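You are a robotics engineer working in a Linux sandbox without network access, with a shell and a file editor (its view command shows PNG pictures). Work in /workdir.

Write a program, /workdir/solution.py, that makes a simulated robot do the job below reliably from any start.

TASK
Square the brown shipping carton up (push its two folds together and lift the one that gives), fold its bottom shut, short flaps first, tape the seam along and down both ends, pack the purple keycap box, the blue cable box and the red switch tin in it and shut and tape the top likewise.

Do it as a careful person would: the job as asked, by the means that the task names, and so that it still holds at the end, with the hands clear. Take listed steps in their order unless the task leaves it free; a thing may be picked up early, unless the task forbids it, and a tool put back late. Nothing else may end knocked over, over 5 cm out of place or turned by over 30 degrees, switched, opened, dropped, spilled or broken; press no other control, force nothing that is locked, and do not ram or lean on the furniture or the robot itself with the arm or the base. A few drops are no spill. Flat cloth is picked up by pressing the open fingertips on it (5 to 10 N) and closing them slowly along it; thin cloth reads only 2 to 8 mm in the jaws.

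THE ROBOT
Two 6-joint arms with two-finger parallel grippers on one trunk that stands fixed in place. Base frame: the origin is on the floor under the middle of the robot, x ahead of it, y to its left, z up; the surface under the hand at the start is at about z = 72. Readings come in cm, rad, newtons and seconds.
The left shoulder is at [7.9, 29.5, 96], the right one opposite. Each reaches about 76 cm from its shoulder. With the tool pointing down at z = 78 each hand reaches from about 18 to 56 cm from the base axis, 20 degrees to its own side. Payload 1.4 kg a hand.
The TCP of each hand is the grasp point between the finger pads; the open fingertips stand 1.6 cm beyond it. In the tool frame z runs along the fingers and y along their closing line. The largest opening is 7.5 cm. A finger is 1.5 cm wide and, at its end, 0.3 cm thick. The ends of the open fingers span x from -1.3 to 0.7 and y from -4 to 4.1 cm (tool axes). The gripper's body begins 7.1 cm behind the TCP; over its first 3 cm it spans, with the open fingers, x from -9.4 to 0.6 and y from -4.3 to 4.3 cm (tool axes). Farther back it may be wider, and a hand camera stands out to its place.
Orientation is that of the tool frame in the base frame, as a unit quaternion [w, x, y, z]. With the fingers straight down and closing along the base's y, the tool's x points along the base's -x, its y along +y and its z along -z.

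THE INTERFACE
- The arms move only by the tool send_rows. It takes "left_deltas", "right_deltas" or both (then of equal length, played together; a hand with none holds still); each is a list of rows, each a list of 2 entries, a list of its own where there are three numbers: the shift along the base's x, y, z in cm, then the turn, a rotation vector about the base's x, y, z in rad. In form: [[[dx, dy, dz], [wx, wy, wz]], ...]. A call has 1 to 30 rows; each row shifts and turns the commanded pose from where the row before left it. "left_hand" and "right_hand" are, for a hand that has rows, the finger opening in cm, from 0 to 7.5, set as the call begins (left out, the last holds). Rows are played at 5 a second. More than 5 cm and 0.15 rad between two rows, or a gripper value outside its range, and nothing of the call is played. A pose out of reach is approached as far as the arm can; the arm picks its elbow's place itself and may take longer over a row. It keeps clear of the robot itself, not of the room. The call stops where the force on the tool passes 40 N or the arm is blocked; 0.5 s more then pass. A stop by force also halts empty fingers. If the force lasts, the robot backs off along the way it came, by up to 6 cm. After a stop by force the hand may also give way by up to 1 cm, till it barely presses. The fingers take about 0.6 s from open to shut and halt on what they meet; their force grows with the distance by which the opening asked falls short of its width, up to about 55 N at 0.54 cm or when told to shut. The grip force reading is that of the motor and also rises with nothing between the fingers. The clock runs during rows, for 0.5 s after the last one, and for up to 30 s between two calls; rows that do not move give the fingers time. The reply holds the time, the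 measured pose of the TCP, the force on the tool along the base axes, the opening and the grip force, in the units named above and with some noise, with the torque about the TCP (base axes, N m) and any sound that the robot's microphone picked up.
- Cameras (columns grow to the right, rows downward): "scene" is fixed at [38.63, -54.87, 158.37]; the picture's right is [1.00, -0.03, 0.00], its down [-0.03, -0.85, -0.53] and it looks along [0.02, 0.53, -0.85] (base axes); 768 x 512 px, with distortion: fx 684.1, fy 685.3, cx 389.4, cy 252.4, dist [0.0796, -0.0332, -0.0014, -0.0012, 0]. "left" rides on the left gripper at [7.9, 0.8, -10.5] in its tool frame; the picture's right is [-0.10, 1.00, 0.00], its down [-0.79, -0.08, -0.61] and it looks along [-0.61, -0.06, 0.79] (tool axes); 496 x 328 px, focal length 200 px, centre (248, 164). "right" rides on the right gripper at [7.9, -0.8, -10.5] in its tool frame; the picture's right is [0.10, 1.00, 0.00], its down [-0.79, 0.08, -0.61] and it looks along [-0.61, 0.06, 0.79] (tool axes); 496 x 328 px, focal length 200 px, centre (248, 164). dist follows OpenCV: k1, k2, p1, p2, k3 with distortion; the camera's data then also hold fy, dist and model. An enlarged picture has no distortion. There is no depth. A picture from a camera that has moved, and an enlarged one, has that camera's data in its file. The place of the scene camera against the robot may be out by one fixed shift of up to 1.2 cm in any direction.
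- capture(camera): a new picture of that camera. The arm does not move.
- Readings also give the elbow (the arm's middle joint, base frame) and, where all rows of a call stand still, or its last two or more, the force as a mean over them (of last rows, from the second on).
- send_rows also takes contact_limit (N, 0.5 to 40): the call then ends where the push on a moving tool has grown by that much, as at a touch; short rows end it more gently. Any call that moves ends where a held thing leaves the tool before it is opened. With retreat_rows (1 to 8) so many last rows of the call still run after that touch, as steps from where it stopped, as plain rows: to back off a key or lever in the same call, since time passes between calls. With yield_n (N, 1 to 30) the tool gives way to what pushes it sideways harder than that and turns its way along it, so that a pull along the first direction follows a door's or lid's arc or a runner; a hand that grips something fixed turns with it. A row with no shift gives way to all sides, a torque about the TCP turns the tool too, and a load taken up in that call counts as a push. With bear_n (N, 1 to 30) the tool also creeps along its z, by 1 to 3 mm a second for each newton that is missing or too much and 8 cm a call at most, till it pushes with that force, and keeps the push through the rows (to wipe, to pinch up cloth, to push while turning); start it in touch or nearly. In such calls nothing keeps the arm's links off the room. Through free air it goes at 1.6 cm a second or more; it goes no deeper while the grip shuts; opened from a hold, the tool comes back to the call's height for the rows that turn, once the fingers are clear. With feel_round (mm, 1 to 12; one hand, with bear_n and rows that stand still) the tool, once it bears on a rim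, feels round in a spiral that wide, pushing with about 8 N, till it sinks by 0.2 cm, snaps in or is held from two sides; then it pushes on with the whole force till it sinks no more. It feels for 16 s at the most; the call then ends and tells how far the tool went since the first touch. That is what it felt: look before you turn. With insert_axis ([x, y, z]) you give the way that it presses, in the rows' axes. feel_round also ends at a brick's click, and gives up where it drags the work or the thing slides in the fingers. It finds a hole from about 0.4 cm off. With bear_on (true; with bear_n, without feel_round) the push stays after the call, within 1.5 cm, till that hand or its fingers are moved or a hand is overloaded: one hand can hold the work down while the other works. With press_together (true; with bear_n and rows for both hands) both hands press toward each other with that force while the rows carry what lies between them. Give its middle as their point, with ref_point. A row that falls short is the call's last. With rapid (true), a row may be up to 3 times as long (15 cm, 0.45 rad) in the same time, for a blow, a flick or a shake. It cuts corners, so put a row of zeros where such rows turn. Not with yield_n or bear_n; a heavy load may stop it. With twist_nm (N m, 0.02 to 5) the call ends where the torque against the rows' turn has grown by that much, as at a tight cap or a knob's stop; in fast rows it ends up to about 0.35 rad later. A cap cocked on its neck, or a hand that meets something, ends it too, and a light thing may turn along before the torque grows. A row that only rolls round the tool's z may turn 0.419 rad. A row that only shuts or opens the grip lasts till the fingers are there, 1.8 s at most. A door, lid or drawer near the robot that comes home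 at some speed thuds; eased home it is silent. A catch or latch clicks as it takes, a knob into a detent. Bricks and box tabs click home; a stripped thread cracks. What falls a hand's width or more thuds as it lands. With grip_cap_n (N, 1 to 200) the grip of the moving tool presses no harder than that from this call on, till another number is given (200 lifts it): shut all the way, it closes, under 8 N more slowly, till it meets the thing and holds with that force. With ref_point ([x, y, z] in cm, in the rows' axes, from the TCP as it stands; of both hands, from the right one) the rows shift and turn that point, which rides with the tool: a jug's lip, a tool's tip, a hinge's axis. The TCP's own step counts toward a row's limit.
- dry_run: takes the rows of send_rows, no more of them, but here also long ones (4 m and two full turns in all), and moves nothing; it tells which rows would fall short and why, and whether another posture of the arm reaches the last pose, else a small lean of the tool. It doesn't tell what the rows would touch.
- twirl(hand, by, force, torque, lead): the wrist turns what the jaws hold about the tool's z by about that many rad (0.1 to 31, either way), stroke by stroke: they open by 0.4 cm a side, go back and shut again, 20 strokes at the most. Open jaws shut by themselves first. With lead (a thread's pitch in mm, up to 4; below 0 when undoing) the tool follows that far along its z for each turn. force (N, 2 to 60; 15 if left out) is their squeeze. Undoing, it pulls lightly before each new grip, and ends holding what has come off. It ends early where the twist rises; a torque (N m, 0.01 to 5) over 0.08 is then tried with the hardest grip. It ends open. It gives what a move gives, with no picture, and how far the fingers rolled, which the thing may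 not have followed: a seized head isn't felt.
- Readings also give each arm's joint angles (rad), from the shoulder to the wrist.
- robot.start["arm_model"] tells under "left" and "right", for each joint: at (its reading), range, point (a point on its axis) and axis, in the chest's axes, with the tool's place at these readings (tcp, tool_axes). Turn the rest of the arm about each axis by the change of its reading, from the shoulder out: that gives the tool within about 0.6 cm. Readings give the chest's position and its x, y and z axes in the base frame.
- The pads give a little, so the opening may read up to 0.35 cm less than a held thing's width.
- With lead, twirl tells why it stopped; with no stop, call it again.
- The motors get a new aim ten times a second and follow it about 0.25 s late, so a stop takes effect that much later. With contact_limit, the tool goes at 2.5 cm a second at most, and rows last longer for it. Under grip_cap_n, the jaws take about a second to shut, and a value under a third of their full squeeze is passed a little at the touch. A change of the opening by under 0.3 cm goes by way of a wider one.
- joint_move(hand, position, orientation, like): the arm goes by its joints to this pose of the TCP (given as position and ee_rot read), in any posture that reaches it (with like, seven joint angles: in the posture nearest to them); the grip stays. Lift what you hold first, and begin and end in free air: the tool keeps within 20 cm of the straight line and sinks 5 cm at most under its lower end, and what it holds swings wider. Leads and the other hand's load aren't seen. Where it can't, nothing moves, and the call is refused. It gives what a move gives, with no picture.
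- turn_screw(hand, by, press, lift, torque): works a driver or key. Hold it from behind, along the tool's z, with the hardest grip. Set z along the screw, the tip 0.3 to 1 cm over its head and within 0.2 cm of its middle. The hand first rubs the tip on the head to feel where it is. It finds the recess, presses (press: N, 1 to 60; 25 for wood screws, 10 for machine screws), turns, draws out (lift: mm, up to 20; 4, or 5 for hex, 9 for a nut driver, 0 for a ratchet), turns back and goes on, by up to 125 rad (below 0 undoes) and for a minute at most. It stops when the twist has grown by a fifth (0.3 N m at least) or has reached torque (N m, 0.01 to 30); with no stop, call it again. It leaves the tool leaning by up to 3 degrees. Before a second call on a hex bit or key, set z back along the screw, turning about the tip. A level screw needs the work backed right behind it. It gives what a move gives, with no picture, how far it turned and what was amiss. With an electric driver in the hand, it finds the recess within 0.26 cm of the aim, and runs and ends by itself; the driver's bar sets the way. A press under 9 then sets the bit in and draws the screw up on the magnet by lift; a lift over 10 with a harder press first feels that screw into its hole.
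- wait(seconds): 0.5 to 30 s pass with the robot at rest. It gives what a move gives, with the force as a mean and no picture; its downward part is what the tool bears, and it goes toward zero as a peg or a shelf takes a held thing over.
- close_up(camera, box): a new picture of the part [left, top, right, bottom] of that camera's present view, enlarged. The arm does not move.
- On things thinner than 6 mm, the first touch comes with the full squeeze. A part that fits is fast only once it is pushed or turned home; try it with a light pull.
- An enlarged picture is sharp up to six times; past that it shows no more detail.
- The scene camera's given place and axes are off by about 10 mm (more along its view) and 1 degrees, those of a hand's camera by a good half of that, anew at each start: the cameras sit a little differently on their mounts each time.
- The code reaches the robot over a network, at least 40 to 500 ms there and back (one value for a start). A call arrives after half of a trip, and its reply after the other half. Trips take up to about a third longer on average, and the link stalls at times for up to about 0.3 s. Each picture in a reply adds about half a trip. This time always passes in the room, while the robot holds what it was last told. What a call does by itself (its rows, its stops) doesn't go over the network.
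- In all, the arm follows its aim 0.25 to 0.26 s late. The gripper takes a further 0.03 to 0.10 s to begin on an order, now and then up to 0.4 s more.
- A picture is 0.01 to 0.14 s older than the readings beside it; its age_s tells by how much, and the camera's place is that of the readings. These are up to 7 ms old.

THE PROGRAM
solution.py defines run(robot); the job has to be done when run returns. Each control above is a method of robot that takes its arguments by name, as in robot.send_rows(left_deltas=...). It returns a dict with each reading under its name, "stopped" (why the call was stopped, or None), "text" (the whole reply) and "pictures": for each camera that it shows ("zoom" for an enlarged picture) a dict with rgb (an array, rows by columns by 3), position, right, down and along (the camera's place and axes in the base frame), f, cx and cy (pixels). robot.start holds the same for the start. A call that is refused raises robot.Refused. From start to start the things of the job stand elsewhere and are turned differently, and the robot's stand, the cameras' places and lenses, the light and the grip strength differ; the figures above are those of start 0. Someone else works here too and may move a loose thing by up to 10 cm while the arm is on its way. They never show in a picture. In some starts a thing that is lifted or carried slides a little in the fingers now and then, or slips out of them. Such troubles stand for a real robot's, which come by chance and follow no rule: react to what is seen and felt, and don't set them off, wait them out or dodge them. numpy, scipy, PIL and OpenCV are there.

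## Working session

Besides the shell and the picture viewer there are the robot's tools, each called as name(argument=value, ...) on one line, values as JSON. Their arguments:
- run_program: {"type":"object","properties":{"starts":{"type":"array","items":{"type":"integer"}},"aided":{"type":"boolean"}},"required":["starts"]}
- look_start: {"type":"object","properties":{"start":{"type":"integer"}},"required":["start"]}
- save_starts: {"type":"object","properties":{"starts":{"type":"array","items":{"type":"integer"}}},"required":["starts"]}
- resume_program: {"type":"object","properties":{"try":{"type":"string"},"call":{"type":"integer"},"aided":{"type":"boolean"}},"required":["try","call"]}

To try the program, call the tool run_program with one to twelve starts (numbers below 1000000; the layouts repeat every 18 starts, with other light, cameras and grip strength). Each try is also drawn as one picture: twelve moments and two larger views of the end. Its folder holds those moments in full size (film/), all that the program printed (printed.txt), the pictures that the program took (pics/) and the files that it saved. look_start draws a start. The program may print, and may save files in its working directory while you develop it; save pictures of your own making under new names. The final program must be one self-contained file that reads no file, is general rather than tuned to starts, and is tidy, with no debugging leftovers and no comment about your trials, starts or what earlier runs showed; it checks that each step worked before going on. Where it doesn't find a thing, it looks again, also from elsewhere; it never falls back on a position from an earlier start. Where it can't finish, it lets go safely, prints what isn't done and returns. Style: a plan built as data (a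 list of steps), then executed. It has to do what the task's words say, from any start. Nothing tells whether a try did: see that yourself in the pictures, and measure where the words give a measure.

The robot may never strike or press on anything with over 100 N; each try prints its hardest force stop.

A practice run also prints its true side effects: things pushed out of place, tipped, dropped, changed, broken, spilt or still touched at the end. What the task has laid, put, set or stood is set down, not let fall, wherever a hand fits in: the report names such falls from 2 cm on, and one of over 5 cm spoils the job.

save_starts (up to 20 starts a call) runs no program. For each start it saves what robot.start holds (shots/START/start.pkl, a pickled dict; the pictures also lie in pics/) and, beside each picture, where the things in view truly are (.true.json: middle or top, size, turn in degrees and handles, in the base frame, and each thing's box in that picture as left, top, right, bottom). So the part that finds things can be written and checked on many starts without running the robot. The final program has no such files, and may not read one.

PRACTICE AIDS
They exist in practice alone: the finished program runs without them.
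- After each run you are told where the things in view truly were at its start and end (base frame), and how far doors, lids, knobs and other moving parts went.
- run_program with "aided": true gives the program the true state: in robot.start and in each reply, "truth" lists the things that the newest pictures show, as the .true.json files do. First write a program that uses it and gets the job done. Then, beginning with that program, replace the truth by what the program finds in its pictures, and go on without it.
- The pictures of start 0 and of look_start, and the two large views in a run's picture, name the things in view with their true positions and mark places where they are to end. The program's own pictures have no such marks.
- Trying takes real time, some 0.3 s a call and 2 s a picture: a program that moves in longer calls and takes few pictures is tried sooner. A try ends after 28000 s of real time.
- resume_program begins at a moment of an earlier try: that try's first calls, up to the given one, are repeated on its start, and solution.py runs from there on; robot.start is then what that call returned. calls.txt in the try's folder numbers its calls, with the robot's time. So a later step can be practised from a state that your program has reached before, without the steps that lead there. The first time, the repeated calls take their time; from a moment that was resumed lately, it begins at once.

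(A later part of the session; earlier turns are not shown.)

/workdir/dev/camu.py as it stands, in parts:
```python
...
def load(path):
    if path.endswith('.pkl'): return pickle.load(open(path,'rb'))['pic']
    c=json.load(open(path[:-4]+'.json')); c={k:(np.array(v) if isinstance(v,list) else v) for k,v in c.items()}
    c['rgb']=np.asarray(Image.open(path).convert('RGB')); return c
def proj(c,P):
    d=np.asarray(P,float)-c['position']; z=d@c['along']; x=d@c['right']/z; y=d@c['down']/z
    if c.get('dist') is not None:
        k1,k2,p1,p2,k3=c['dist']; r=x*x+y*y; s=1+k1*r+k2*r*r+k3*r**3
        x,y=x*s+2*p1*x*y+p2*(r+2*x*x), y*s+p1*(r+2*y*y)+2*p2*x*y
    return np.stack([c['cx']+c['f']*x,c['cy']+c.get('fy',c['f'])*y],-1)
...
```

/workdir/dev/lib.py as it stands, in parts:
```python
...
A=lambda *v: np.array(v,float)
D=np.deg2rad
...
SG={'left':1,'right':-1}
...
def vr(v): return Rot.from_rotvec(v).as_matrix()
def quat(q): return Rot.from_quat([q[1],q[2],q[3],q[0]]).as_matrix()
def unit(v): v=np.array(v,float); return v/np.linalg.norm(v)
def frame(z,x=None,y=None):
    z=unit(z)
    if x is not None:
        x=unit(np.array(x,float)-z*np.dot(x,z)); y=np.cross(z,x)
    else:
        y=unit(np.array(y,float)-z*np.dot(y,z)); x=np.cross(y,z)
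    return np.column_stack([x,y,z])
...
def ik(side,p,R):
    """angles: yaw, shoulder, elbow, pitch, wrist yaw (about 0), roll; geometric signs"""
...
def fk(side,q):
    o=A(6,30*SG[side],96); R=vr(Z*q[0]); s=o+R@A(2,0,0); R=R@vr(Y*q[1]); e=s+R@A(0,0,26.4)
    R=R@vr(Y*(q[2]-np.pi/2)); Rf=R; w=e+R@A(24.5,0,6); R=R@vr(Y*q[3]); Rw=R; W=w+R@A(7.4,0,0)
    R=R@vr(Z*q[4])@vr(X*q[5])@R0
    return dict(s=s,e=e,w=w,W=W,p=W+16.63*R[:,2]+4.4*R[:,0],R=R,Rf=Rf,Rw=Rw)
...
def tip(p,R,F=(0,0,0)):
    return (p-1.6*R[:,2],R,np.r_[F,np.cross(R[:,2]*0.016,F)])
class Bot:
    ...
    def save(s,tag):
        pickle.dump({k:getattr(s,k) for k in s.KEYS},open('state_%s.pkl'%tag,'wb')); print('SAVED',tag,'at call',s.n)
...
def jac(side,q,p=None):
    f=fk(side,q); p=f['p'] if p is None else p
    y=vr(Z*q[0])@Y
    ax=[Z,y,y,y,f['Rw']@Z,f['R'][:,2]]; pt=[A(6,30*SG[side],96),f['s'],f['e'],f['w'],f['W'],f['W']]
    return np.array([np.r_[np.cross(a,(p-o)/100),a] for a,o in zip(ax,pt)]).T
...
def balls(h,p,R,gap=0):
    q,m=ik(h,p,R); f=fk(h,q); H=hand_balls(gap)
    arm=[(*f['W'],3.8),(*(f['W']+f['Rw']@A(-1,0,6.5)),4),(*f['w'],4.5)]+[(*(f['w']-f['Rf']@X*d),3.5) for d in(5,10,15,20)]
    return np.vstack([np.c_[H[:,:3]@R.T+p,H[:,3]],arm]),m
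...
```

```bash
cd /workdir/dev; cat > vis.py <<'E'
def ramp(x,lo,hi): return np.clip((x-lo)/(hi-lo),0,1)
def rx(a): c,s=np.cos(D(a)),np.sin(D(a)); return np.array([[1,0,0],[0,c,-s],[0,s,c]])
def ry(a): c,s=np.cos(D(a)),np.sin(D(a)); return np.array([[c,0,s],[0,1,0],[-s,0,c]])
def rz(a): c,s=np.cos(D(a)),np.sin(D(a)); return np.array([[c,-s,0],[s,c,0],[0,0,1]])
class Picture:
    def __init__(s,pic,tint=(0,0)):
        s.rgb=pic['rgb']; s.f=pic['f']; s.centre=A(pic['cx'],pic['cy'])-.5
        s.pose=(np.array(pic['position'],float),frame(pic['along'],x=pic['right']))
        im=cv2.GaussianBlur(s.rgb.astype('float32'),(0,0),.8)+4
        s.warm=np.log(im[...,0]/im[...,2])-np.float32(tint[0]); s.green=np.log(im[...,1]/np.sqrt(im[...,0]*im[...,2]))-np.float32(tint[1]); s.light=np.log(im.mean(2))
        s.card=ramp(s.warm,.12,.45)*ramp(np.abs(s.green-.1*s.warm),.16,.08)*ramp(s.warm,1.4,1.1)
        s.board=ramp(np.hypot(s.warm*.5,s.green),.16,.04)*ramp(s.light,3.7,4.1)
        s.free=np.ones(s.card.shape,'float32')
    def project(s,P,pose=None):
        c,R=pose or s.pose; d=(P-c)@R
        return s.centre+s.f*d[...,:2]/np.maximum(d[...,2:],.3)
    def rays(s,uv,pose=None): return np.c_[(uv-s.centre)/s.f,np.ones(len(uv))]@(pose or s.pose)[1].T
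    def at(s,im,uv):
        uv=np.clip(uv,-9,9999).astype('float32'); sh=uv.shape[:-1]; uv=uv.reshape(sh[0],-1,2)
        return cv2.remap(im,uv[...,0],uv[...,1],cv2.INTER_LINEAR).reshape(sh)
    def hide(s,B,pose=None):
        c,R=pose or s.pose; z=(B[:,:3]-c)@R[:,2]; B=B[z>1]; z=z[z>1]
        if len(B):
            ring=np.c_[np.cos(np.arange(8)*np.pi/4),np.sin(np.arange(8)*np.pi/4)]
            pts=s.project(B[:,:3],pose)[:,None]+ring*(s.f*B[:,3]/z)[:,None,None]
            cv2.fillConvexPoly(s.free,cv2.convexHull(np.clip(pts,-4000,4000).reshape(-1,2).astype('int32')),0)
TH=.35
def carton(o,R,wall,up,down):
    """panels (centre, axes, half size); R: across, along, up"""
    d=A(np.sin(D(wall)),np.cos(D(wall)),0)*7.5; e=Y*10.5; C=[-d-e,d-e,d+e,-d+e]; out=[]
    for i in range(4):
        t=unit(C[(i+1)%4]-C[i]); F=np.column_stack([t,(-t[1],t[0],0),Z]); m=(C[(i+1)%4]+C[i])/2-F[:,1]*TH/2
        h,l=(4.8,10.5) if i%2 else (4.4,7.5)
        out.append((m,F,A(l,TH/2,h)))
        for sg,a in((1,up[i]),(-1,down[i])):
            G=F@rx(-sg*a); out.append((m+sg*(Z*h+G[:,2]*3.8),G,A(l-(.1 if i%2 else .3),TH/2,3.8)))
    return np.array([o+R@m for m,_,_ in out]),np.array([R@F for _,F,_ in out]),np.array([h for *_,h in out])
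def cast(boxes,c,rays):
    """depth, face normal and box index of the first hit"""
    M,F,H=boxes; p=np.einsum('bi,bij->bj',c-M,F); d=np.einsum('ni,bij->nbj',rays,F)+1e-9
    a,b=(-H-p)/d,(H-p)/d; near=np.minimum(a,b); t=near.max(2); t=np.where((t<np.maximum(a,b).min(2))&(t>0),t,1e6)
    k=t.argmin(1); n=np.arange(len(rays)); ax=near[n,k].argmax(1)
    return t[n,k],-F[k,:,ax]*np.sign(d[n,k,ax])[:,None],k
def outline(pic,pose,boxes,step=1.):
    """visible points on the boxes' outlines"""
    M,F,H=boxes; eye=np.einsum('bi,bij->bj',pose[0]-M,F); K=[];P=[];T=[]
    for k in range(len(M)):
        for a in range(3):
            if H[k,a]<1: continue
            i,j=(a+1)%3,(a+2)%3
            for si in(1,-1):
                for sj in(1,-1):
                    if (si*eye[k,i]>H[k,i])!=(sj*eye[k,j]>H[k,j]):
                        n=int(2*H[k,a]/step); p=np.zeros((n,3)); p[:,a]=((np.arange(n)+.5)/n*2-1)*H[k,a]; p[:,i]=si*H[k,i]; p[:,j]=sj*H[k,j]
                        K+=[k]*n; P.append(p); T+=[a]*n
    K=np.array(K); P=np.vstack(P); W=M[K]+np.einsum('nij,nj->ni',F[K],P); uv=pic.project(W,pose); z=(W-pose[0])@pose[1][:,2]
    t=pic.project(W+F[K,:,T]*.1,pose)-uv; size=np.linalg.norm(t,axis=1)+1e-9; n=np.c_[t[:,1],-t[:,0]]/size[:,None]
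    n*=np.sign(((uv-pic.project(W+(M[K]-W)*.01,pose))*n).sum(1))[:,None]
    px=(pic.f/np.maximum(z,1))[:,None]
    zi,ni,_=cast(boxes,pose[0],pic.rays(uv-n*px*.5,pose)); z0,_,_=cast(boxes,pose[0],pic.rays(uv-n*px*.02,pose))
    z1,_,_=cast(boxes,pose[0],pic.rays(uv+n*px*.08,pose)); zo,no,_=cast(boxes,pose[0],pic.rays(uv+n*px*.5,pose))
    outer=(zo>1e5)&(z1>1e5); inner=(zo<1e5)&(zi<1e5)&(((ni*no).sum(1)<.9)|(zo>z+2.5))
    ok=(z>4)&(z0>z-.3)&(outer|inner)&(pic.at(pic.free,uv)>.5)&(size*10/px[:,0]>.25)
    return K[ok],P[ok],n[ok],outer[ok]
def profile(pic,uv,n,kind,span):
    """how much like the expected edge each place along the normals looks; kind 0 inner, 1 outer, 2 board"""
    d=np.arange(-span-2,span+3); G=uv[:,None]+d[:,None]*n[:,None]; t=np.c_[n[:,1],-n[:,0]][:,None]*1.5
    get=lambda im:(pic.at(im,G)+pic.at(im,G+t)+pic.at(im,G-t))/3
    fall=lambda v:(v[:,1:-3]-v[:,3:-1])*.6+(v[:,:-4]-v[:,4:])*.5
    card,light,free=get(pic.card),get(pic.light),get(pic.free); step=np.abs(fall(light)); step=step/(step+.12)
    r=np.where(kind[:,None]==1,np.maximum(fall(card),0)+.15*step*card[:,:-4]*(1-card[:,4:]*.7),.7*ramp(step,.15,1)*card[:,:-4]*card[:,4:])
    if (kind==2).any():
        b=get(pic.board); r=np.where(kind[:,None]==2,np.maximum(fall(b),0),r)
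    return r**2*(free[:,:-4]>.99)*(free[:,4:]>.99)
def solve(J,r,x,rng,tries):
    """step (in units of the prior's spread) that moves the points onto the edges; x is where the prior stands now"""
    span=r.shape[1]//2; d=np.arange(-span,span+1.); n=J.shape[1]; rows=np.arange(len(r))[:,None]; best=np.zeros(n)
    if tries:
        S=rng.normal(size=(tries,n))*rng.uniform(.2,1.3,(tries,1))-x
        for width in(span/4,span/6,span/9,span/14,span/20):
            w=max(width,1); table=np.log(.15+cv2.GaussianBlur(cv2.dilate(r,np.ones((1,int(w)|1))),(0,1),w*.8)*min(1+w/4,2))
            for _ in range(2):
                score=table[rows,np.clip(np.rint(J@S.T).astype(int)+span,0,2*span)].sum(0)-2*((S+x)**2).sum(1)
                top=S[np.argsort(-score)[:40]]; pick=lambda:top[rng.integers(0,40,tries)]
                S=np.vstack([top,pick()+(pick()-pick())*rng.uniform(0,.8,(tries,1))+rng.normal(size=(tries,n))*(rng.random((tries,n))<1.5/n)*w/span*2.5])
        best=top[0]
    for w in(3,2.5,2,1.5,1.5,1.2,1.2):
        g=r*np.exp(-.5*((d-(J@best)[:,None])/w)**2); m=g.sum(1); target=(g@d)/(m+1e-9); c=m/(m+.3)
        Hs=(J.T*c)@J*.25+np.eye(n); best=best+np.linalg.solve(Hs,(J.T*c)@(target-J@best)*.25*(1+1.2/w**2)-best-x)
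    return best,c,Hs
def fit(model,x0,sd,pics,spans=(40,14,7),seed=0,step=1.):
    """model(x) -> boxes, board outline or None, camera poses"""
    x=np.array(x0,float); sd=np.array(sd,float); live=np.nonzero(sd)[0]; rng=np.random.default_rng(seed)
    for span in spans:
        boxes,rim,poses=model(x); S=[]
        for pic,pose in zip(pics,poses):
            K,P,n,kind=outline(pic,pose,boxes,step); keep=np.zeros(0,int); kind=kind.astype(int)
            if rim is not None:
                uv=pic.project(rim,pose); t=np.roll(uv,-1,0)-uv; m=np.c_[-t[:,1],t[:,0]]/(np.linalg.norm(t,axis=1)[:,None]+1e-9)
                keep=np.nonzero(((rim-pose[0])@pose[1][:,2]>6)&(pic.at(pic.free,uv)>.5)&(cast(boxes,pose[0],pic.rays(uv,pose))[0]>1e5))[0]
                n=np.vstack([n,m[keep]]); kind=np.r_[kind,[2]*len(keep)]
            S.append((K,P,keep,n,kind))
        def points(x):
            (M,F,_),rim,poses=model(x)
            return [pic.project(np.vstack([M[K]+np.einsum('nij,nj->ni',F[K],P)]+([rim[keep]] if len(keep) else [])),pose) for pic,pose,(K,P,keep,_,_) in zip(pics,poses,S)]
        uv=points(x); N=np.vstack([s[3] for s in S]); U=np.vstack(uv)
        if len(U)<10: return x,0,None,None
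        J=np.column_stack([((np.vstack(points(x+np.eye(len(x))[i]*sd[i]*.02))-U)*N).sum(1)/.02 for i in live])
        r=np.vstack([profile(pic,u,s[3],s[4],span) for pic,u,s in zip(pics,uv,S) if len(u)]).astype('float32')
        d,c,Hs=solve(J,r,(x-x0)[live]/sd[live],rng,600 if span>10 else 0); x[live]+=d*sd[live]
    kind=np.concatenate([s[4] for s in S])
    return x,float((c[kind>0]>.4).mean()),Hs,(points(x),c,kind)
def draw(pics,dbg,scale=1):
    out=[]; k=0
    for pic,uv in zip(pics,dbg[0]):
        im=cv2.resize((pic.rgb*(.6+.4*pic.free[...,None])).astype('uint8'),None,fx=scale,fy=scale,interpolation=cv2.INTER_CUBIC)
        for p in uv:
            cv2.circle(im,tuple(np.rint(((p+.5)*scale-.5)*4).astype(int).tolist()),5,((0,255,0) if dbg[2][k] else (0,255,255)) if dbg[1][k]>.4 else ((255,0,0) if dbg[2][k] else (255,0,255)),-1,shift=2); k+=1
        out.append(im)
    return out
def board_rim(x,y,yaw,z=72.9):
    C=A((-38,-22,0),(38,-22,0),(38,22,0),(-38,22,0))
    return np.vstack([np.linspace(C[i],C[(i+1)%4],(38,22)[i%2],endpoint=False) for i in range(4)])@rz(yaw).T+A(x,y,z)
def finger_parts(gap):
    out=[]
    for sg in(1,-1):
        f=lambda x,z,t:[(x,sg*gap/2,z,.45),(x,sg*(gap/2+t),z,.45)]
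        out.append(np.array(f(.7,1.6,.3)+f(-.7,1.6,.3)+f(.7,-3.7,1.5)+f(-5.3,-3.7,1.5)))
        out.append(np.array(f(.7,-3.7,1.5)+f(-5.3,-3.7,1.5)+f(.7,-6.6,2.6)+f(-9.8,-6,2.6)))
    return out+[np.array([(x,y,z,.4) for x in(.6,-9.6) for y in(-4.6,4.6) for z in(-6.6,-9.2,-13)])]
def sheet(ims,cols=3,w=500):
    h=w*2//3; S=Image.new('RGB',(cols*w,h*((len(ims)+cols-1)//cols)))
    for i,im in enumerate(ims): S.paste(Image.fromarray(im).resize((w,h),Image.LANCZOS),(i%cols*w,i//cols*h))
    S.save('/workdir/tmp/s.png')
E
cat > cal0.py <<'E'
exec(open('lib.py').read()); exec(open('vis.py').read())
import glob,sys,time
run=sys.argv[1]
fs=sorted(glob.glob('/workdir/runs/%s/v*t.pkl'%run)); T=pickle.load(open(fs[-1],'rb'))['T']
o=(A(*T['c']['centre'])+A(*T['c back wall']['centre']))/2; e=A(*T['c back wall']['pivot'])-A(*T['c left wall']['centre']); yaw=np.rad2deg(np.arctan2(e[1],e[0]))
bx=carton(o,rz(yaw-90)@ry(-90),2,[0]*4,[0]*4); B=T['packing board']
ims=[];res=[]
for f in fs:
    d=pickle.load(open(f,'rb')); h='left' if 'left' in f else 'right'; pic=Picture(d['pic'],(-.03,-.03)); p,R=A(*d['r'][h+'_position']),quat(d['r'][h+'_ee_rot'])
    for P in finger_parts(7.5): pic.hide(np.c_[P[:,:3]@R.T+p,P[:,3]])
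    def model(x):
        Q=vr(D(x[3:6])); return bx,board_rim(*B['centre'][:2],B['yaw']+x[6]),[(p+x[:3]+Q@(pic.pose[0]-p),Q@pic.pose[1])]
    t=time.time(); x,q,Hs,dbg=fit(model,np.zeros(7),[1,1,1,3,3,3,.3],[pic]); sd=np.sqrt(np.diag(np.linalg.inv(Hs)))*[1,1,1,3,3,3,.3]
    res.append((h,p,R,x,q,Hs,d['r'],pic.pose)); ims+=draw([pic],dbg)
    if len(sys.argv)>2: print(h[0],ik(h,p,R)[0].round(1),x[:6].round(1),'%.2f'%q,len(dbg[1]),sd[:3].max().round(2),sd[3:6].max().round(2))
pickle.dump(res,open('/workdir/tmp/cal_%s.pkl'%run,'wb')); sheet(ims[::5]); print(time.time()-t)
E
python3 cal0.py 042_start2 v
```

```text
l [-0.4  0.9  0.9  1.4 -0.4 -0.3] [ 0.4 -0.2 -0.4  2.4  2.1 -1.4] 0.85 162 0.16 0.37
l [ 0.   0.   2.   0.2 -0.   1.8] [-0.2 -0.5 -1.1  3.   2.5  0.7] 0.74 39 0.82 1.01
l [-0.5  0.   2.1  0.6  0.   1. ] [-0.4  0.7 -1.   3.2  1.8 -0.6] 0.83 80 0.33 0.57
l [-0.5  0.6  1.5  0.3 -0.2  1.7] [-0.1  0.6 -1.7  4.   1.1  0.7] 0.90 110 0.19 0.4
l [-1.   0.   2.1  0.8  0.7  0.5] [ 0.3  0.9 -0.5  4.1  0.4 -0.4] 0.83 83 0.36 0.72
l [-0.3  0.5  1.3  1.5 -0.2 -0.8] [ 0.4 -0.3 -0.5  2.   1.6 -1.5] 0.90 100 0.33 0.66
l [-0.3  0.5  1.3  1.5 -0.2 -0.8] [ 0.5 -0.1 -0.6  2.2  1.7 -1.1] 0.94 100 0.32 0.65
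l [-0.3  0.5  1.3  1.5 -0.2 -0.8] [ 0.5 -0.3 -0.5  1.9  1.7 -1.4] 0.91 97 0.33 0.66
l [-0.1  0.3  1.7  0.9 -0.6  0.4] [-0.1 -0.3 -0.6  2.   2.6 -1.7] 0.89 173 0.2 0.35
l [-0.4  0.6  1.2  1.2 -0.2 -1.3] [ 0.7  0.3 -0.9  2.1  1.4 -1.1] 0.94 103 0.23 0.48
l [-0.   0.5  1.6  0.7 -0.6 -0.7] [ 0.3 -0.7 -0.6  2.   2.2 -0.6] 0.89 83 0.34 0.65
l [-0.8  0.6  1.7  0.2 -0.8 -1.8] [ 1.1 -0.6 -1.3  2.8  0.4  0.5] 0.74 90 0.31 0.59
l [-0.4  0.5  1.3  1.   0.1  1.8] [-0.6  0.5 -0.8  3.9  1.1 -1.1] 0.85 124 0.28 0.52
l [-0.7  0.6  1.4  0.9  1.   1.3] [-0.1  0.6 -0.3  3.8  0.9 -0.2] 0.70 30 0.88 1.45
l [-0.7  0.6  1.4  0.9  1.   1.3] [-0.1  0.6 -0.4  3.9  1.  -0.1] 0.72 29 0.88 1.45
l [-0.7  0.6  1.4  0.9  1.   1.3] [-0.1  0.5 -0.2  3.3  0.9 -0.4] 0.72 29 0.88 1.46
l [-0.1  0.4  1.4  1.1 -0.9 -0.5] [ 0.6 -0.8 -0.5  2.   2.1 -1.3] 0.86 146 0.31 0.5
l [-0.3  0.8  0.8  1.3 -0.2  1.3] [-0.7  0.4 -0.9  3.1  1.8 -0.5] 0.84 142 0.39 0.59
l [-0.4  0.2  1.8  0.5  0.   1.7] [-0.2  0.6 -1.4  3.8  1.5  0.3] 0.85 80 0.48 0.79
l [-0.4  0.9  0.9  1.2  0.5  1.8] [-0.4  0.6 -0.1  3.2  1.3 -1.3] 0.87 31 0.98 1.95
l [-0.9  0.8  0.9  0.9 -0.4 -1.1] [ 0.8 -0.5 -1.6  3.7  0.3  0.1] 0.86 108 0.26 0.39
l [-0.6  0.2  1.5  1.   0.2 -1.1] [ 0.4 -0.1 -0.6  2.8  1.5 -1. ] 0.85 98 0.34 0.53
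l [-0.6  0.2  1.5  1.   0.2 -1.1] [ 0.5  0.3 -0.4  2.7  1.7 -1. ] 0.86 97 0.34 0.54
l [-0.6  0.2  1.5  1.   0.2 -1.1] [ 0.3 -0.1 -0.5  2.6  1.4 -1.1] 0.83 96 0.35 0.52
l [-0.5  0.   2.2  0.1  0.1  1.8] [-0.1  0.5 -1.7  3.5  1.5  0.5] 0.84 79 0.46 0.86
l [-0.6 -0.3  1.9  1.1  0.7  0.5] [ 0.2  1.  -0.9  2.6  2.3  0.1] 0.88 100 0.58 0.88
l [-0.6 -0.3  2.2  0.5 -0.3 -0.8] [ 0.5 -0.3 -0.8  3.   1.3 -0.3] 0.85 185 0.22 0.31
l [-0.9  0.2  2.1  0.2  0.1  1. ] [ 0.1  0.9 -1.3  4.2  0.9  0.3] 0.88 140 0.15 0.33
r [-0.   0.2  1.5  1.4  0.6  0.2] [ 0.6  0.3  0.  -0.3  2.4 -1.1] 0.93 160 0.22 0.42
r [-0.2  0.3  1.8  1.   0.4  1.1] [ 0.4  0.4 -0.2  0.2  2.2 -1.1] 0.95 95 0.23 0.51
r [0.9 0.4 1.7 0.9 0.1 1.4] [ 0.2 -0.1 -0.3 -4.1  1.4 -1.8] 0.84 124 0.21 0.45
r [0.2 0.1 1.8 1.  0.3 0.4] [ 0.2 -0.1 -0.6 -0.3  2.  -0.8] 0.89 150 0.18 0.34
r [-0.1  0.4  1.7  0.7  0.   1.2] [ 0.1 -0.  -0.5  1.1  1.7 -0.7] 0.88 68 0.5 0.86
r [ 0.7 -0.2  2.1  0.7 -0.1  0.2] [ 0.1 -0.5 -0.9 -0.9  1.  -1.1] 0.89 152 0.26 0.34
r [ 0.7 -0.2  2.1  0.7 -0.1  0.2] [-0.  -0.4 -0.9 -0.9  1.1 -0.7] 0.88 151 0.27 0.35
r [ 0.7 -0.2  2.1  0.7 -0.2  0.2] [ 0.2 -0.7 -0.8 -1.   0.8 -1.1] 0.91 153 0.26 0.33
r [-0.1  0.7  1.4  1.   0.4  1.5] [ 0.2  0.  -0.6 -0.1  2.1 -1.1] 0.96 89 0.21 0.41
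r [ 0.7  0.9  0.6  1.5 -0.2  1.5] [ 0.7 -0.6 -0.4 -1.2  2.1 -0.9] 0.88 156 0.18 0.38
r [ 0.2  0.4  1.9  0.9 -0.5 -1.1] [-0.2 -0.1 -0.4  0.1  0.7 -1.1] 0.94 68 0.33 0.53
r [ 0.6  0.6  1.1  1.2 -0.3  0.8] [ 0.3 -0.8 -0.6 -0.9  0.9 -1.1] 0.85 124 0.22 0.41
r [0.6 0.5 1.2 0.9 0.3 0.9] [ 0.5 -0.3 -0.9 -2.   2.1 -1.4] 0.86 81 0.51 0.91
r [ 0.8  0.5  1.1  1.3 -0.3 -0.2] [ 0.4 -0.6 -0.6 -1.2  1.4 -1.2] 0.92 134 0.26 0.5
r [ 0.8  0.4  1.1  1.3 -0.3 -0.2] [ 0.3 -0.4 -0.6 -1.2  1.4 -0.8] 0.89 134 0.27 0.52
r [ 0.8  0.4  1.2  1.3 -0.3 -0.2] [ 0.4 -0.7 -0.5 -1.3  1.2 -1.2] 0.91 136 0.26 0.5
r [-0.   0.1  1.7  1.3  0.4  0.5] [ 0.1  0.1 -0.3  0.1  2.  -1. ] 0.90 173 0.22 0.37
r [-0.2 -0.   1.9  1.2  0.9  0.5] [ 0.4  0.6  0.2 -0.1  2.7 -0.6] 0.90 160 0.34 0.47
r [ 0.7  0.3  2.2  0.8 -1.  -0.5] [ 0.8 -1.   0.4  0.   1.5 -0.6] 0.91 97 0.26 0.61
r [0.8 0.3 1.6 1.1 0.  0.5] [ 0.3 -0.8 -0.3 -2.   1.3 -1.3] 0.90 145 0.29 0.45
r [0.1 0.7 1.5 0.4 0.9 1.7] [ 0.3  0.1 -0.5 -0.4  2.6 -0.8] 0.88 81 0.27 0.55
r [-0.1  0.5  1.2  1.1  0.2  0.2] [ 0.1  0.5 -0.6  0.6  1.6 -1.4] 0.96 102 0.22 0.48
r [-0.1  0.6  1.2  1.1  0.2  0.2] [ 0.   0.5 -0.6  0.6  1.6 -1.5] 0.94 103 0.22 0.49
r [-0.1  0.5  1.2  1.1  0.1  0.2] [ 0.   0.2 -0.5  0.4  1.3 -1.7] 0.95 102 0.22 0.49
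r [-0.2  0.5  1.5  1.4  0.3  0.2] [-0.1  0.4 -0.3  0.   0.7 -1.2] 0.92 119 0.22 0.42
r [ 0.7  0.7  1.3  1.3 -0.5  1.3] [ 0.5 -0.8 -0.4 -1.2  0.4 -0.9] 0.87 140 0.15 0.28
r [ 0.2  0.3  1.8  1.2 -0.3  0.8] [ 0.3 -0.2 -0.2 -0.3  1.2 -0.9] 0.85 106 0.15 0.36
r [0.  0.9 1.1 1.5 0.7 0.8] [ 0.4  0.2 -0.1 -0.8  2.  -0.7] 0.87 115 0.19 0.43
1.164236068725586
```

View /workdir/tmp/s.png

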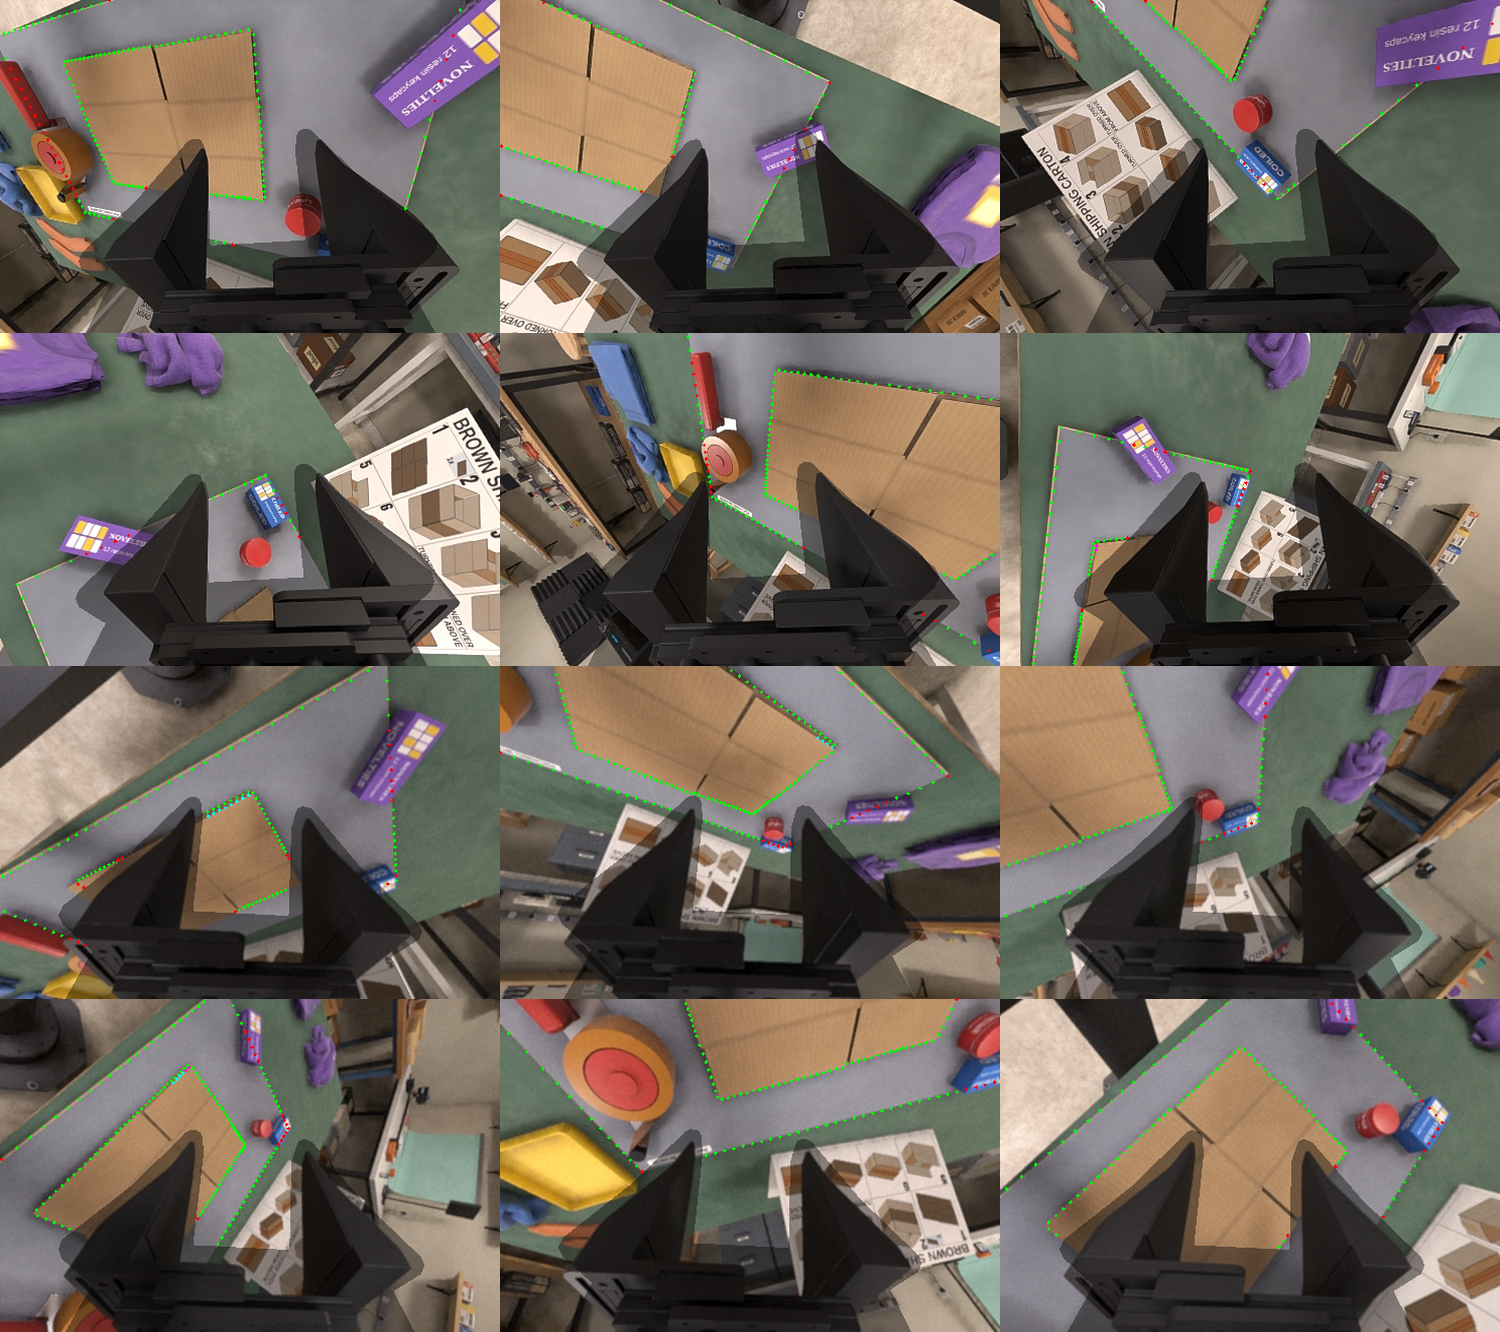

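```bash
cd /workdir/dev; (python3 cal0.py 042_start3 & python3 cal0.py 042_start5; wait)
cat > cal1.py <<'E'
exec(open('lib.py').read())
import sys
def cols(h,p,R):
    q=ik(h,p,R)[0]; f=fk(h,q); J=jac(h,q); Jd=np.vstack([J[:3]*100*np.pi/180,J[3:]])
    tau=np.zeros(6)
    for m,pt,n in[(1.4,(f['s']+f['e'])/2,2),(1.,(f['e']+f['w'])/2,3),(.45,(f['w']+f['W'])/2,4),(.4,f['W'],5),(.8,f['W']+R[:,2]*7+R[:,0]*1,6)]:
        tau[:n]+=jac(h,q,pt)[2,:n]*m*9.8
    G={'joint':Jd,'mountp':np.vstack([R,np.zeros((3,3))]),'mountr':np.vstack([np.cross(R.T,-R@A(7.9,0,-10.5)).T*np.pi/180,R]),
       'sag':(Jd*tau/A(1,8,5,1.5,.6,.1))[:,1:],'play':(Jd*np.tanh(tau/.05))[:,1:],'basep':np.eye(6)[:,:3],
       'baser':np.vstack([np.cross(np.eye(3),p-A(6,30*SG[h],92)).T*np.pi/180,np.eye(3)])[:,:2],'gain':Jd*(q-A(0,.4,1.5,.9,0,0)),
       'jointr':np.vstack([np.zeros((3,6)),J[3:]]),'sin':Jd*np.sin(2*q),'cos':Jd*np.cos(2*q),'sagr':np.vstack([np.zeros((3,6)),J[3:]*tau/A(1,8,5,1.5,.6,.1)])[:,1:]}
    return G
data={}
for run in sys.argv[1:]:
    for h,p,R,x,q,Hs,r,pose in pickle.load(open('/workdir/tmp/cal_%s.pkl'%run,'rb')):
        sd=A(1,1,1,3,3,3,.3); C=(np.linalg.inv(Hs)*np.outer(sd,sd))[:6,:6]
        if q>.7 and np.sqrt(np.diag(C))[:3].max()<.6: data.setdefault((run,h),[]).append((cols(h,p,R),x[:6],np.linalg.inv(np.linalg.cholesky(C*.1+np.diag([.05,.05,.05,.1,.1,.1])**2))))
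def test(names,show=False):
    out=[]
    for k,dd in data.items():
        M=[np.hstack([G[n] for n in names]) for G,x,W in dd]; n=M[0].shape[1]; E=[]
        def sol(skip):
            Aa=np.vstack([d[2]@m for i,(m,d) in enumerate(zip(M,dd)) if i!=skip]+[np.eye(n)/1.5]); bb=np.concatenate([d[2]@d[1] for i,d in enumerate(dd) if i!=skip]+[np.zeros(n)])
            return np.linalg.lstsq(Aa,bb,rcond=None)[0]
        E=np.array([M[i]@sol(i)-dd[i][1] for i in range(len(dd))]); out.append('%.2f %.2f'%(np.sqrt((E[:,:3]**2).mean()),np.sqrt((E[:,3:]**2).mean())))
        if show: print(k[0][-2:],k[1][0],sol(-1).round(1))
    print(names,' | '.join(out))
b=['mountp','mountr']
test(b); test(b+['joint'],True)
for e in('sag','play','basep','baser','gain','jointr','sin','cos','sagr'): test(b+['joint',e])
test(b+['joint','sag','play'],True)
E
python3 cal1.py 042_start2 042_start3 042_start5
```

```text
1.211810827255249
1.1682400703430176
['mountp', 'mountr'] 0.52 1.83 | 0.36 0.93 | 0.89 2.45 | 0.71 2.19 | 0.74 2.13 | 0.71 2.32
t2 l [-0.3 -0.6  0.1  0.3  0.6  0.7  0.   1.9 -1.5  2.2  1.8  0.5]
t2 r [-0.   0.3  0.8  0.4 -0.4  0.3 -0.6  0.9 -1.6  2.5  0.2  0.4]
t3 l [ 0.1 -0.7 -1.1 -0.4 -0.  -0.1  0.8  2.9 -2.5  3.9  1.1 -0.3]
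t3 r [-0.6 -0.2  1.1  0.2  0.3 -0.5 -1.5  2.2 -4.2  6.7  1.5 -0.6]
t5 l [-0.3 -0.3 -0.4 -0.4  0.4  0.9  1.3  2.  -1.3  3.  -1.5  0.8]
t5 r [ 0.1 -0.1 -1.   0.2 -0.6 -0.5  0.8 -2.3  4.7 -7.5  0.1 -0.5]
['mountp', 'mountr', 'joint'] 0.31 0.38 | 0.32 0.49 | 0.54 0.62 | 0.52 0.53 | 0.34 0.50 | 0.62 0.53
['mountp', 'mountr', 'joint', 'sag'] 0.29 0.39 | 0.28 0.51 | 0.53 0.59 | 0.43 0.63 | 0.31 0.49 | 0.56 0.61
['mountp', 'mountr', 'joint', 'play'] 0.29 0.37 | 0.30 0.49 | 0.51 0.63 | 0.48 0.62 | 0.31 0.51 | 0.60 0.60
['mountp', 'mountr', 'joint', 'basep'] 0.24 0.34 | 0.22 0.49 | 0.46 0.58 | 0.22 0.40 | 0.28 0.42 | 0.20 0.31
['mountp', 'mountr', 'joint', 'baser'] 0.31 0.41 | 0.34 0.50 | 0.50 0.59 | 0.52 0.50 | 0.34 0.50 | 0.62 0.52
['mountp', 'mountr', 'joint', 'gain'] 0.26 0.40 | 0.25 0.54 | 0.49 0.58 | 0.34 0.66 | 0.29 0.49 | 0.41 0.73
['mountp', 'mountr', 'joint', 'jointr'] 0.30 0.34 | 0.32 0.49 | 0.55 0.61 | 0.50 0.42 | 0.33 0.42 | 0.56 0.35
['mountp', 'mountr', 'joint', 'sin'] 0.27 0.42 | 0.24 0.54 | 0.49 0.62 | 0.36 0.65 | 0.29 0.51 | 0.41 0.72
['mountp', 'mountr', 'joint', 'cos'] 0.28 0.39 | 0.26 0.53 | 0.49 0.55 | 0.37 0.64 | 0.29 0.49 | 0.46 0.73
['mountp', 'mountr', 'joint', 'sagr'] 0.30 0.37 | 0.31 0.53 | 0.54 0.63 | 0.50 0.59 | 0.33 0.49 | 0.56 0.51
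t2 l [-0.2 -0.5  0.2  0.2  0.7  0.7 -0.   1.1 -0.7  2.3  1.9  0.5  0.2  0.5 -1.   0.7 -0.4 -1.1  0.7 -0.2 -0.3  0.3]
t2 r [ 0.   0.3  0.8  0.4 -0.6  0.3 -0.6  0.8 -1.6  2.6  0.2  0.4  0.5 -1.2 -0.7 -0.1 -1.4 -0.8  1.6 -0.1  0.2  0.7]
t3 l [ 0.1 -0.6 -0.9 -0.5  0.1 -0.1  0.8  1.7 -1.   4.1  1.1 -0.3  0.5  1.1 -1.8  0.2  1.2 -1.7  1.  -0.1 -0.1 -0.5]
t3 r [-0.4 -0.2  1.1  0.2 -0.2 -0.6 -1.5  2.3 -3.5  7.   1.6 -0.6  1.6 -1.9 -0.4 -0.2 -0.1 -2.3  3.5 -0.2  0.4 -0.1]
t5 l [-0.3 -0.2 -0.1 -0.6  0.4  0.9  1.3  1.1 -0.2  3.1 -1.3  0.8  0.2  1.3 -1.6  0.9 -0.2 -1.1  0.2 -0.1 -0.2  0.2]
t5 r [-0.  -0.1 -1.   0.  -0.2 -0.4  0.9 -2.4  3.9 -7.5 -0.1 -0.4 -1.7  2.4  0.3  0.7 -1.1  2.4 -3.9 -0.2 -0.5  0.1]
['mountp', 'mountr', 'joint', 'sag', 'play'] 0.29 0.40 | 0.28 0.52 | 0.53 0.61 | 0.43 0.65 | 0.31 0.50 | 0.54 0.64
```

```bash
cd /workdir/dev; python3 - <<'E'
s=open('cal1.py').read()
s=s[:s.index("b=['mountp'")].replace("np.eye(n)/1.5","np.eye(n)/3").replace("np.sqrt((E[:,:3]**2).mean()),np.sqrt((E[:,3:]**2).mean())","1.48*np.median(abs(E[:,:3])),1.48*np.median(abs(E[:,3:]))")
s=s.replace("def cols(h,p,R):","def cols(h,p,R,r):").replace("cols(h,p,R),x","cols(h,p,R,r),x").replace("    return G\n","    G['fric']=Jd*np.clip(-J.T@np.r_[r[h+'_wrist_force'],r[h+'_ft_torque']]/A(.5,1.6,1.3,.13,.09,.1),-1,1)\n    return G\n")
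s+='''b=['mountp','mountr','joint','basep']
test(b,True)
for e in('sag','play','baser','gain','jointr','sin','cos','fric'): test(b+[e],e=='fric')
'''
open('cal1.py','w').write(s)
E
python3 cal1.py 042_start2 042_start3 042_start5 | sed "s/'mountp', 'mountr', 'joint', //"
```

```text
t2 l [-0.1 -0.5 -0.2  0.5  0.5  0.5 -0.5  0.4  0.7  1.7  2.   0.4  1.1 -0.2 -0.1]
t2 r [ 0.3  0.2  0.3  0.2 -0.6  0.5  0.   0.   0.6  1.5  0.2  0.6  1.1 -0.2 -0. ]
t3 l [ 0.4 -0.5 -1.4 -0.2 -0.3 -0.4  0.1  0.5  0.7  3.4  1.3 -0.5  1.7 -0.4 -0.3]
t3 r [-0.1 -0.3 -0.  -0.1 -0.2 -0.2 -0.7  0.  -0.5  5.8  1.5 -0.3  2.1 -0.  -0.7]
t5 l [-0.1 -0.3 -0.5 -0.2  0.3  0.5  0.4  0.2  0.5  3.1 -1.3  0.5  1.4  0.2 -0.4]
t5 r [-0.5  0.1 -0.1  0.4 -0.  -0.7  0.1  0.2 -0.3 -5.5 -0.  -0.7 -2.3 -0.1  0.2]
['basep'] 0.21 0.28 | 0.19 0.40 | 0.37 0.44 | 0.21 0.40 | 0.26 0.29 | 0.18 0.30
['basep', 'sag'] 0.18 0.31 | 0.17 0.40 | 0.40 0.43 | 0.20 0.48 | 0.26 0.31 | 0.20 0.28
['basep', 'play'] 0.19 0.30 | 0.18 0.39 | 0.36 0.47 | 0.21 0.45 | 0.23 0.33 | 0.18 0.27
['basep', 'baser'] 0.18 0.31 | 0.21 0.39 | 0.42 0.50 | 0.15 0.25 | 0.20 0.35 | 0.14 0.23
['basep', 'gain'] 0.19 0.35 | 0.21 0.41 | 0.36 0.45 | 0.19 0.38 | 0.24 0.32 | 0.17 0.27
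['basep', 'jointr'] 0.24 0.29 | 0.20 0.39 | 0.45 0.50 | 0.22 0.39 | 0.27 0.29 | 0.18 0.26
['basep', 'sin'] 0.21 0.31 | 0.20 0.40 | 0.36 0.60 | 0.21 0.38 | 0.28 0.38 | 0.18 0.29
['basep', 'cos'] 0.20 0.32 | 0.20 0.41 | 0.45 0.46 | 0.20 0.36 | 0.20 0.34 | 0.21 0.27
t2 l [-0.1 -0.5 -0.1  0.5  0.5  0.5 -0.5  0.4  0.6  1.8  2.   0.4  1.1 -0.2 -0.1 -0.   0.4 -0.1  0.1 -0.1  0. ]
t2 r [ 0.3  0.2  0.2  0.2 -0.6  0.5  0.  -0.   0.6  1.5  0.1  0.6  1.1 -0.2 -0.1 -0.1 -0.1 -0.  -0.  -0.1  0.1]
t3 l [ 0.3 -0.6 -1.3 -0.1 -0.3 -0.3  0.2  0.6  0.2  3.8  1.4 -0.5  1.5 -0.4 -0.3  0.1  0.6  0.  -0.  -0.2  0.1]
t3 r [-0.1 -0.3  0.  -0.1 -0.2 -0.2 -0.7  0.2 -0.8  5.9  1.5 -0.3  2.1 -0.1 -0.7 -0.1  0.1  0.1 -0.  -0.1  0. ]
t5 l [-0.1 -0.3 -0.5 -0.2  0.3  0.5  0.4  0.3  0.4  3.2 -1.3  0.5  1.4  0.2 -0.4  0.   0.2  0.  -0.1 -0.1  0.1]
t5 r [-0.5  0.1 -0.1  0.3 -0.  -0.8  0.1  0.1 -0.2 -5.5 -0.1 -0.7 -2.3 -0.1  0.2 -0.1 -0.  -0.1  0.  -0.2  0. ]
['basep', 'fric'] 0.19 0.33 | 0.19 0.40 | 0.36 0.50 | 0.22 0.39 | 0.27 0.31 | 0.18 0.30
```

```bash
cd /workdir/dev
python3 - <<'E'
import json
from camu import *
exec(open('lib.py').read()); exec(open('vis.py').read())
for s in (1,3,5,13):
    c=load('/workdir/shots/%d/pics/000_scene.png'%s); T=json.load(open('/workdir/shots/%d/pics/000_scene.true.json'%s)); T=T['things'] if isinstance(T,dict) else T
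    p=Picture(c,{1:(-.21,0),3:(.02,0),5:(.03,-.03),13:(.09,-.04)}[s]); o=[]
    for t in T:
        if t['name'] in('purple keycap box','blue cable box','red switch tin','red tape gun','folded purple t-shirt') and 'centre' in t:
            G=rz(t['yaw']); pts=[A(*t['centre'])+G@A(*d) for d in([(-9,-1.8,1),(3.25,.78,2.4),(3.25,5.4,2.)] if 'gun' in t['name'] else [(0,0,.5)])]
            for P in pts:
                u,v=proj(c,P).astype(int); sl=np.s_[max(v-5,0):v+6,max(u-5,0):u+6]; o.append('%s %.2f %.2f %.1f'%(t['name'][:5],*[np.median(m[sl]) for m in(p.warm,p.green,p.light)]))
    print(s,' | '.join(o))
# lathe feasibility
def pose(c,hd,phi,tilt):
    Rn=rz(hd-90)@ry(phi); R=Rn@rx(tilt)@frame(-Y,x=-Z); return tip(c+Rn@Y*10.9,R)[:2]
for sg in(1,-1):
  for end in((42,-8,90),(40,-4,90),(42,-8,80)):
    row=[]
    for t,phi,z in[(0,0,83.4),(.5,0,88),(1,0,88),(1,30,88),(1,60,88),(1,90,88),(1,120,88),(1,150,86),(1,180,84),(1,180,79.6)]:
        c=A(47,-16,135)*(1-t)+A(*end)*t; ok=[]
        for tilt in range(-40,40,5):
            B,m=balls('left',*pose(A(*c[:2],z),c[2],sg*phi,tilt),7.5); ok.append((min(m,((B[:,2]-B[:,3]).min()-73.5)/10),tilt))
        row.append('%d:%.2f@%d'%(phi,*max(ok)))
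    print(sg,end,*row)
E
```

```text
1 purpl -0.25 -0.48 4.6 | blue  -1.01 0.02 4.4 | red s 0.08 0.01 3.5
3 purpl -0.10 -0.35 5.0 | blue  -0.84 -0.00 4.7 | red s 1.13 -0.50 4.4
5 purpl -0.21 -0.44 5.0 | blue  0.06 0.06 5.4 | red s 0.89 -0.39 4.4
13 purpl -0.17 -0.37 4.9 | blue  0.05 0.04 5.2 | red s 1.23 -0.48 4.6 | folde -0.16 -0.36 4.7 | folde 0.48 0.04 4.9
1 (42, -8, 90) 0:0.86@35 0:0.92@35 0:0.68@35 30:0.45@35 60:0.18@0 90:0.14@0 120:0.29@-35 150:0.14@-40 180:0.07@-40 180:0.07@-40
1 (40, -4, 90) 0:0.86@35 0:0.84@35 0:0.64@35 30:0.42@30 60:0.11@15 90:0.06@0 120:0.35@-30 150:0.25@-35 180:0.21@-40 180:0.21@-40
1 (42, -8, 80) 0:0.86@35 0:0.98@35 0:0.60@35 30:0.20@15 60:0.01@5 90:0.18@-10 120:0.44@-25 150:0.40@-25 180:0.38@-25 180:0.35@-40
-1 (42, -8, 90) 0:0.86@35 0:0.92@35 0:0.68@35 30:0.74@35 60:0.43@35 90:-0.04@-10 120:0.07@-25 150:0.10@-40 180:0.07@-40 180:0.07@-40
-1 (40, -4, 90) 0:0.86@35 0:0.84@35 0:0.64@35 30:0.61@35 60:0.30@25 90:-0.19@-5 120:0.17@-20 150:0.25@-40 180:0.21@-40 180:0.21@-40
-1 (42, -8, 80) 0:0.86@35 0:0.98@35 0:0.60@35 30:0.71@35 60:0.58@30 90:0.02@0 120:0.02@-5 150:0.30@-20 180:0.38@-25 180:0.35@-40
```

```bash
cd /workdir; cat runs/*/printed.txt | grep -E '^\s+\[[0-9]+\]' | sed -E 's/^\s+\[[0-9]+\] //; s/-?[0-9]+(\.[0-9]+)?/N/g' | sort | uniq -c | sort -rn | cut -c1-330 | head -14; cd dev; python3 - <<'E'
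exec(open('lib.py').read())
import glob
print(pickle.load(open(sorted(glob.glob('/workdir/runs/042_start3/v*t.pkl'))[3],'rb'))['pic'].keys())
for run in('042_start3','042_start5'):
  o=[]
  for h,p,R,x,q,Hs,r,pose in pickle.load(open('/workdir/tmp/cal_%s.pkl'%run,'rb')):
    qq=ik(h,p,R)[0]
    if h=='right': o.append((round(qq[3],2),round(x[3:6]@vr(Z*qq[0])@Y,1)))
  print(np.array(sorted(o))[[0,5,10,15,-5,-4,-3,-2,-1]].T)
print(qq,r['right_joint angles'],[k for k in r if not k.startswith(('left','right'))])
E
```

```text
      9 heard: rip
      3 stops so far: N, the hardest at N N | stopped in row N (left hand): the force on the tool passed its limit at N N (the readings are from after the stop); the commanded pose is now the measured one
      3 heard: snap
      2 right hand out of reach, approached as far as the arm can: row N (row N: the arm would meet the robot's body; short by N cm and N rad)
      2 heard: rip, rip
      1 stopped in row N (right hand): the force on the tool changed by as much as was asked; the commanded pose now lies on the row's line, as far along as the tool got
      1 stopped in row N (left hand): the held thing left the tool; the commanded pose is now the measured one
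      1 right hand out of reach, approached as far as the arm can: row N (row N: joint N at its end (N is at the shoulder); short by N cm and N rad)
      1 left hand out of reach, approached as far as the arm can: row N (row N: the arm would meet the other arm; short by N cm and N rad)
      1 left hand out of reach, approached as far as the arm can: row N (row N: joint N at its end (N is at the shoulder); short by N cm and N rad)
dict_keys(['position', 'right', 'down', 'along', 'f', 'cx', 'cy', 'age_s', 'rgb'])
[[0.37 0.83 0.99 1.11 1.36 1.38 1.39 1.39 1.4 ]
 [4.8  5.8  4.9  5.   5.1  5.4  4.7  5.   4.4 ]]
[[ 0.36  0.83  0.98  1.11  1.34  1.39  1.4   1.47  1.48]
 [-6.   -4.4  -6.   -6.2  -4.8  -6.2  -6.6  -4.6  -6.7 ]]
[0.04 0.94 1.09 1.48 0.72 0.79] [0.038, 0.934, 0.0, 1.093, 1.48, 0.855, 0.787] ['stopped', 'text', 'clock', 'chest position', 'chest axes', 'truth']
```

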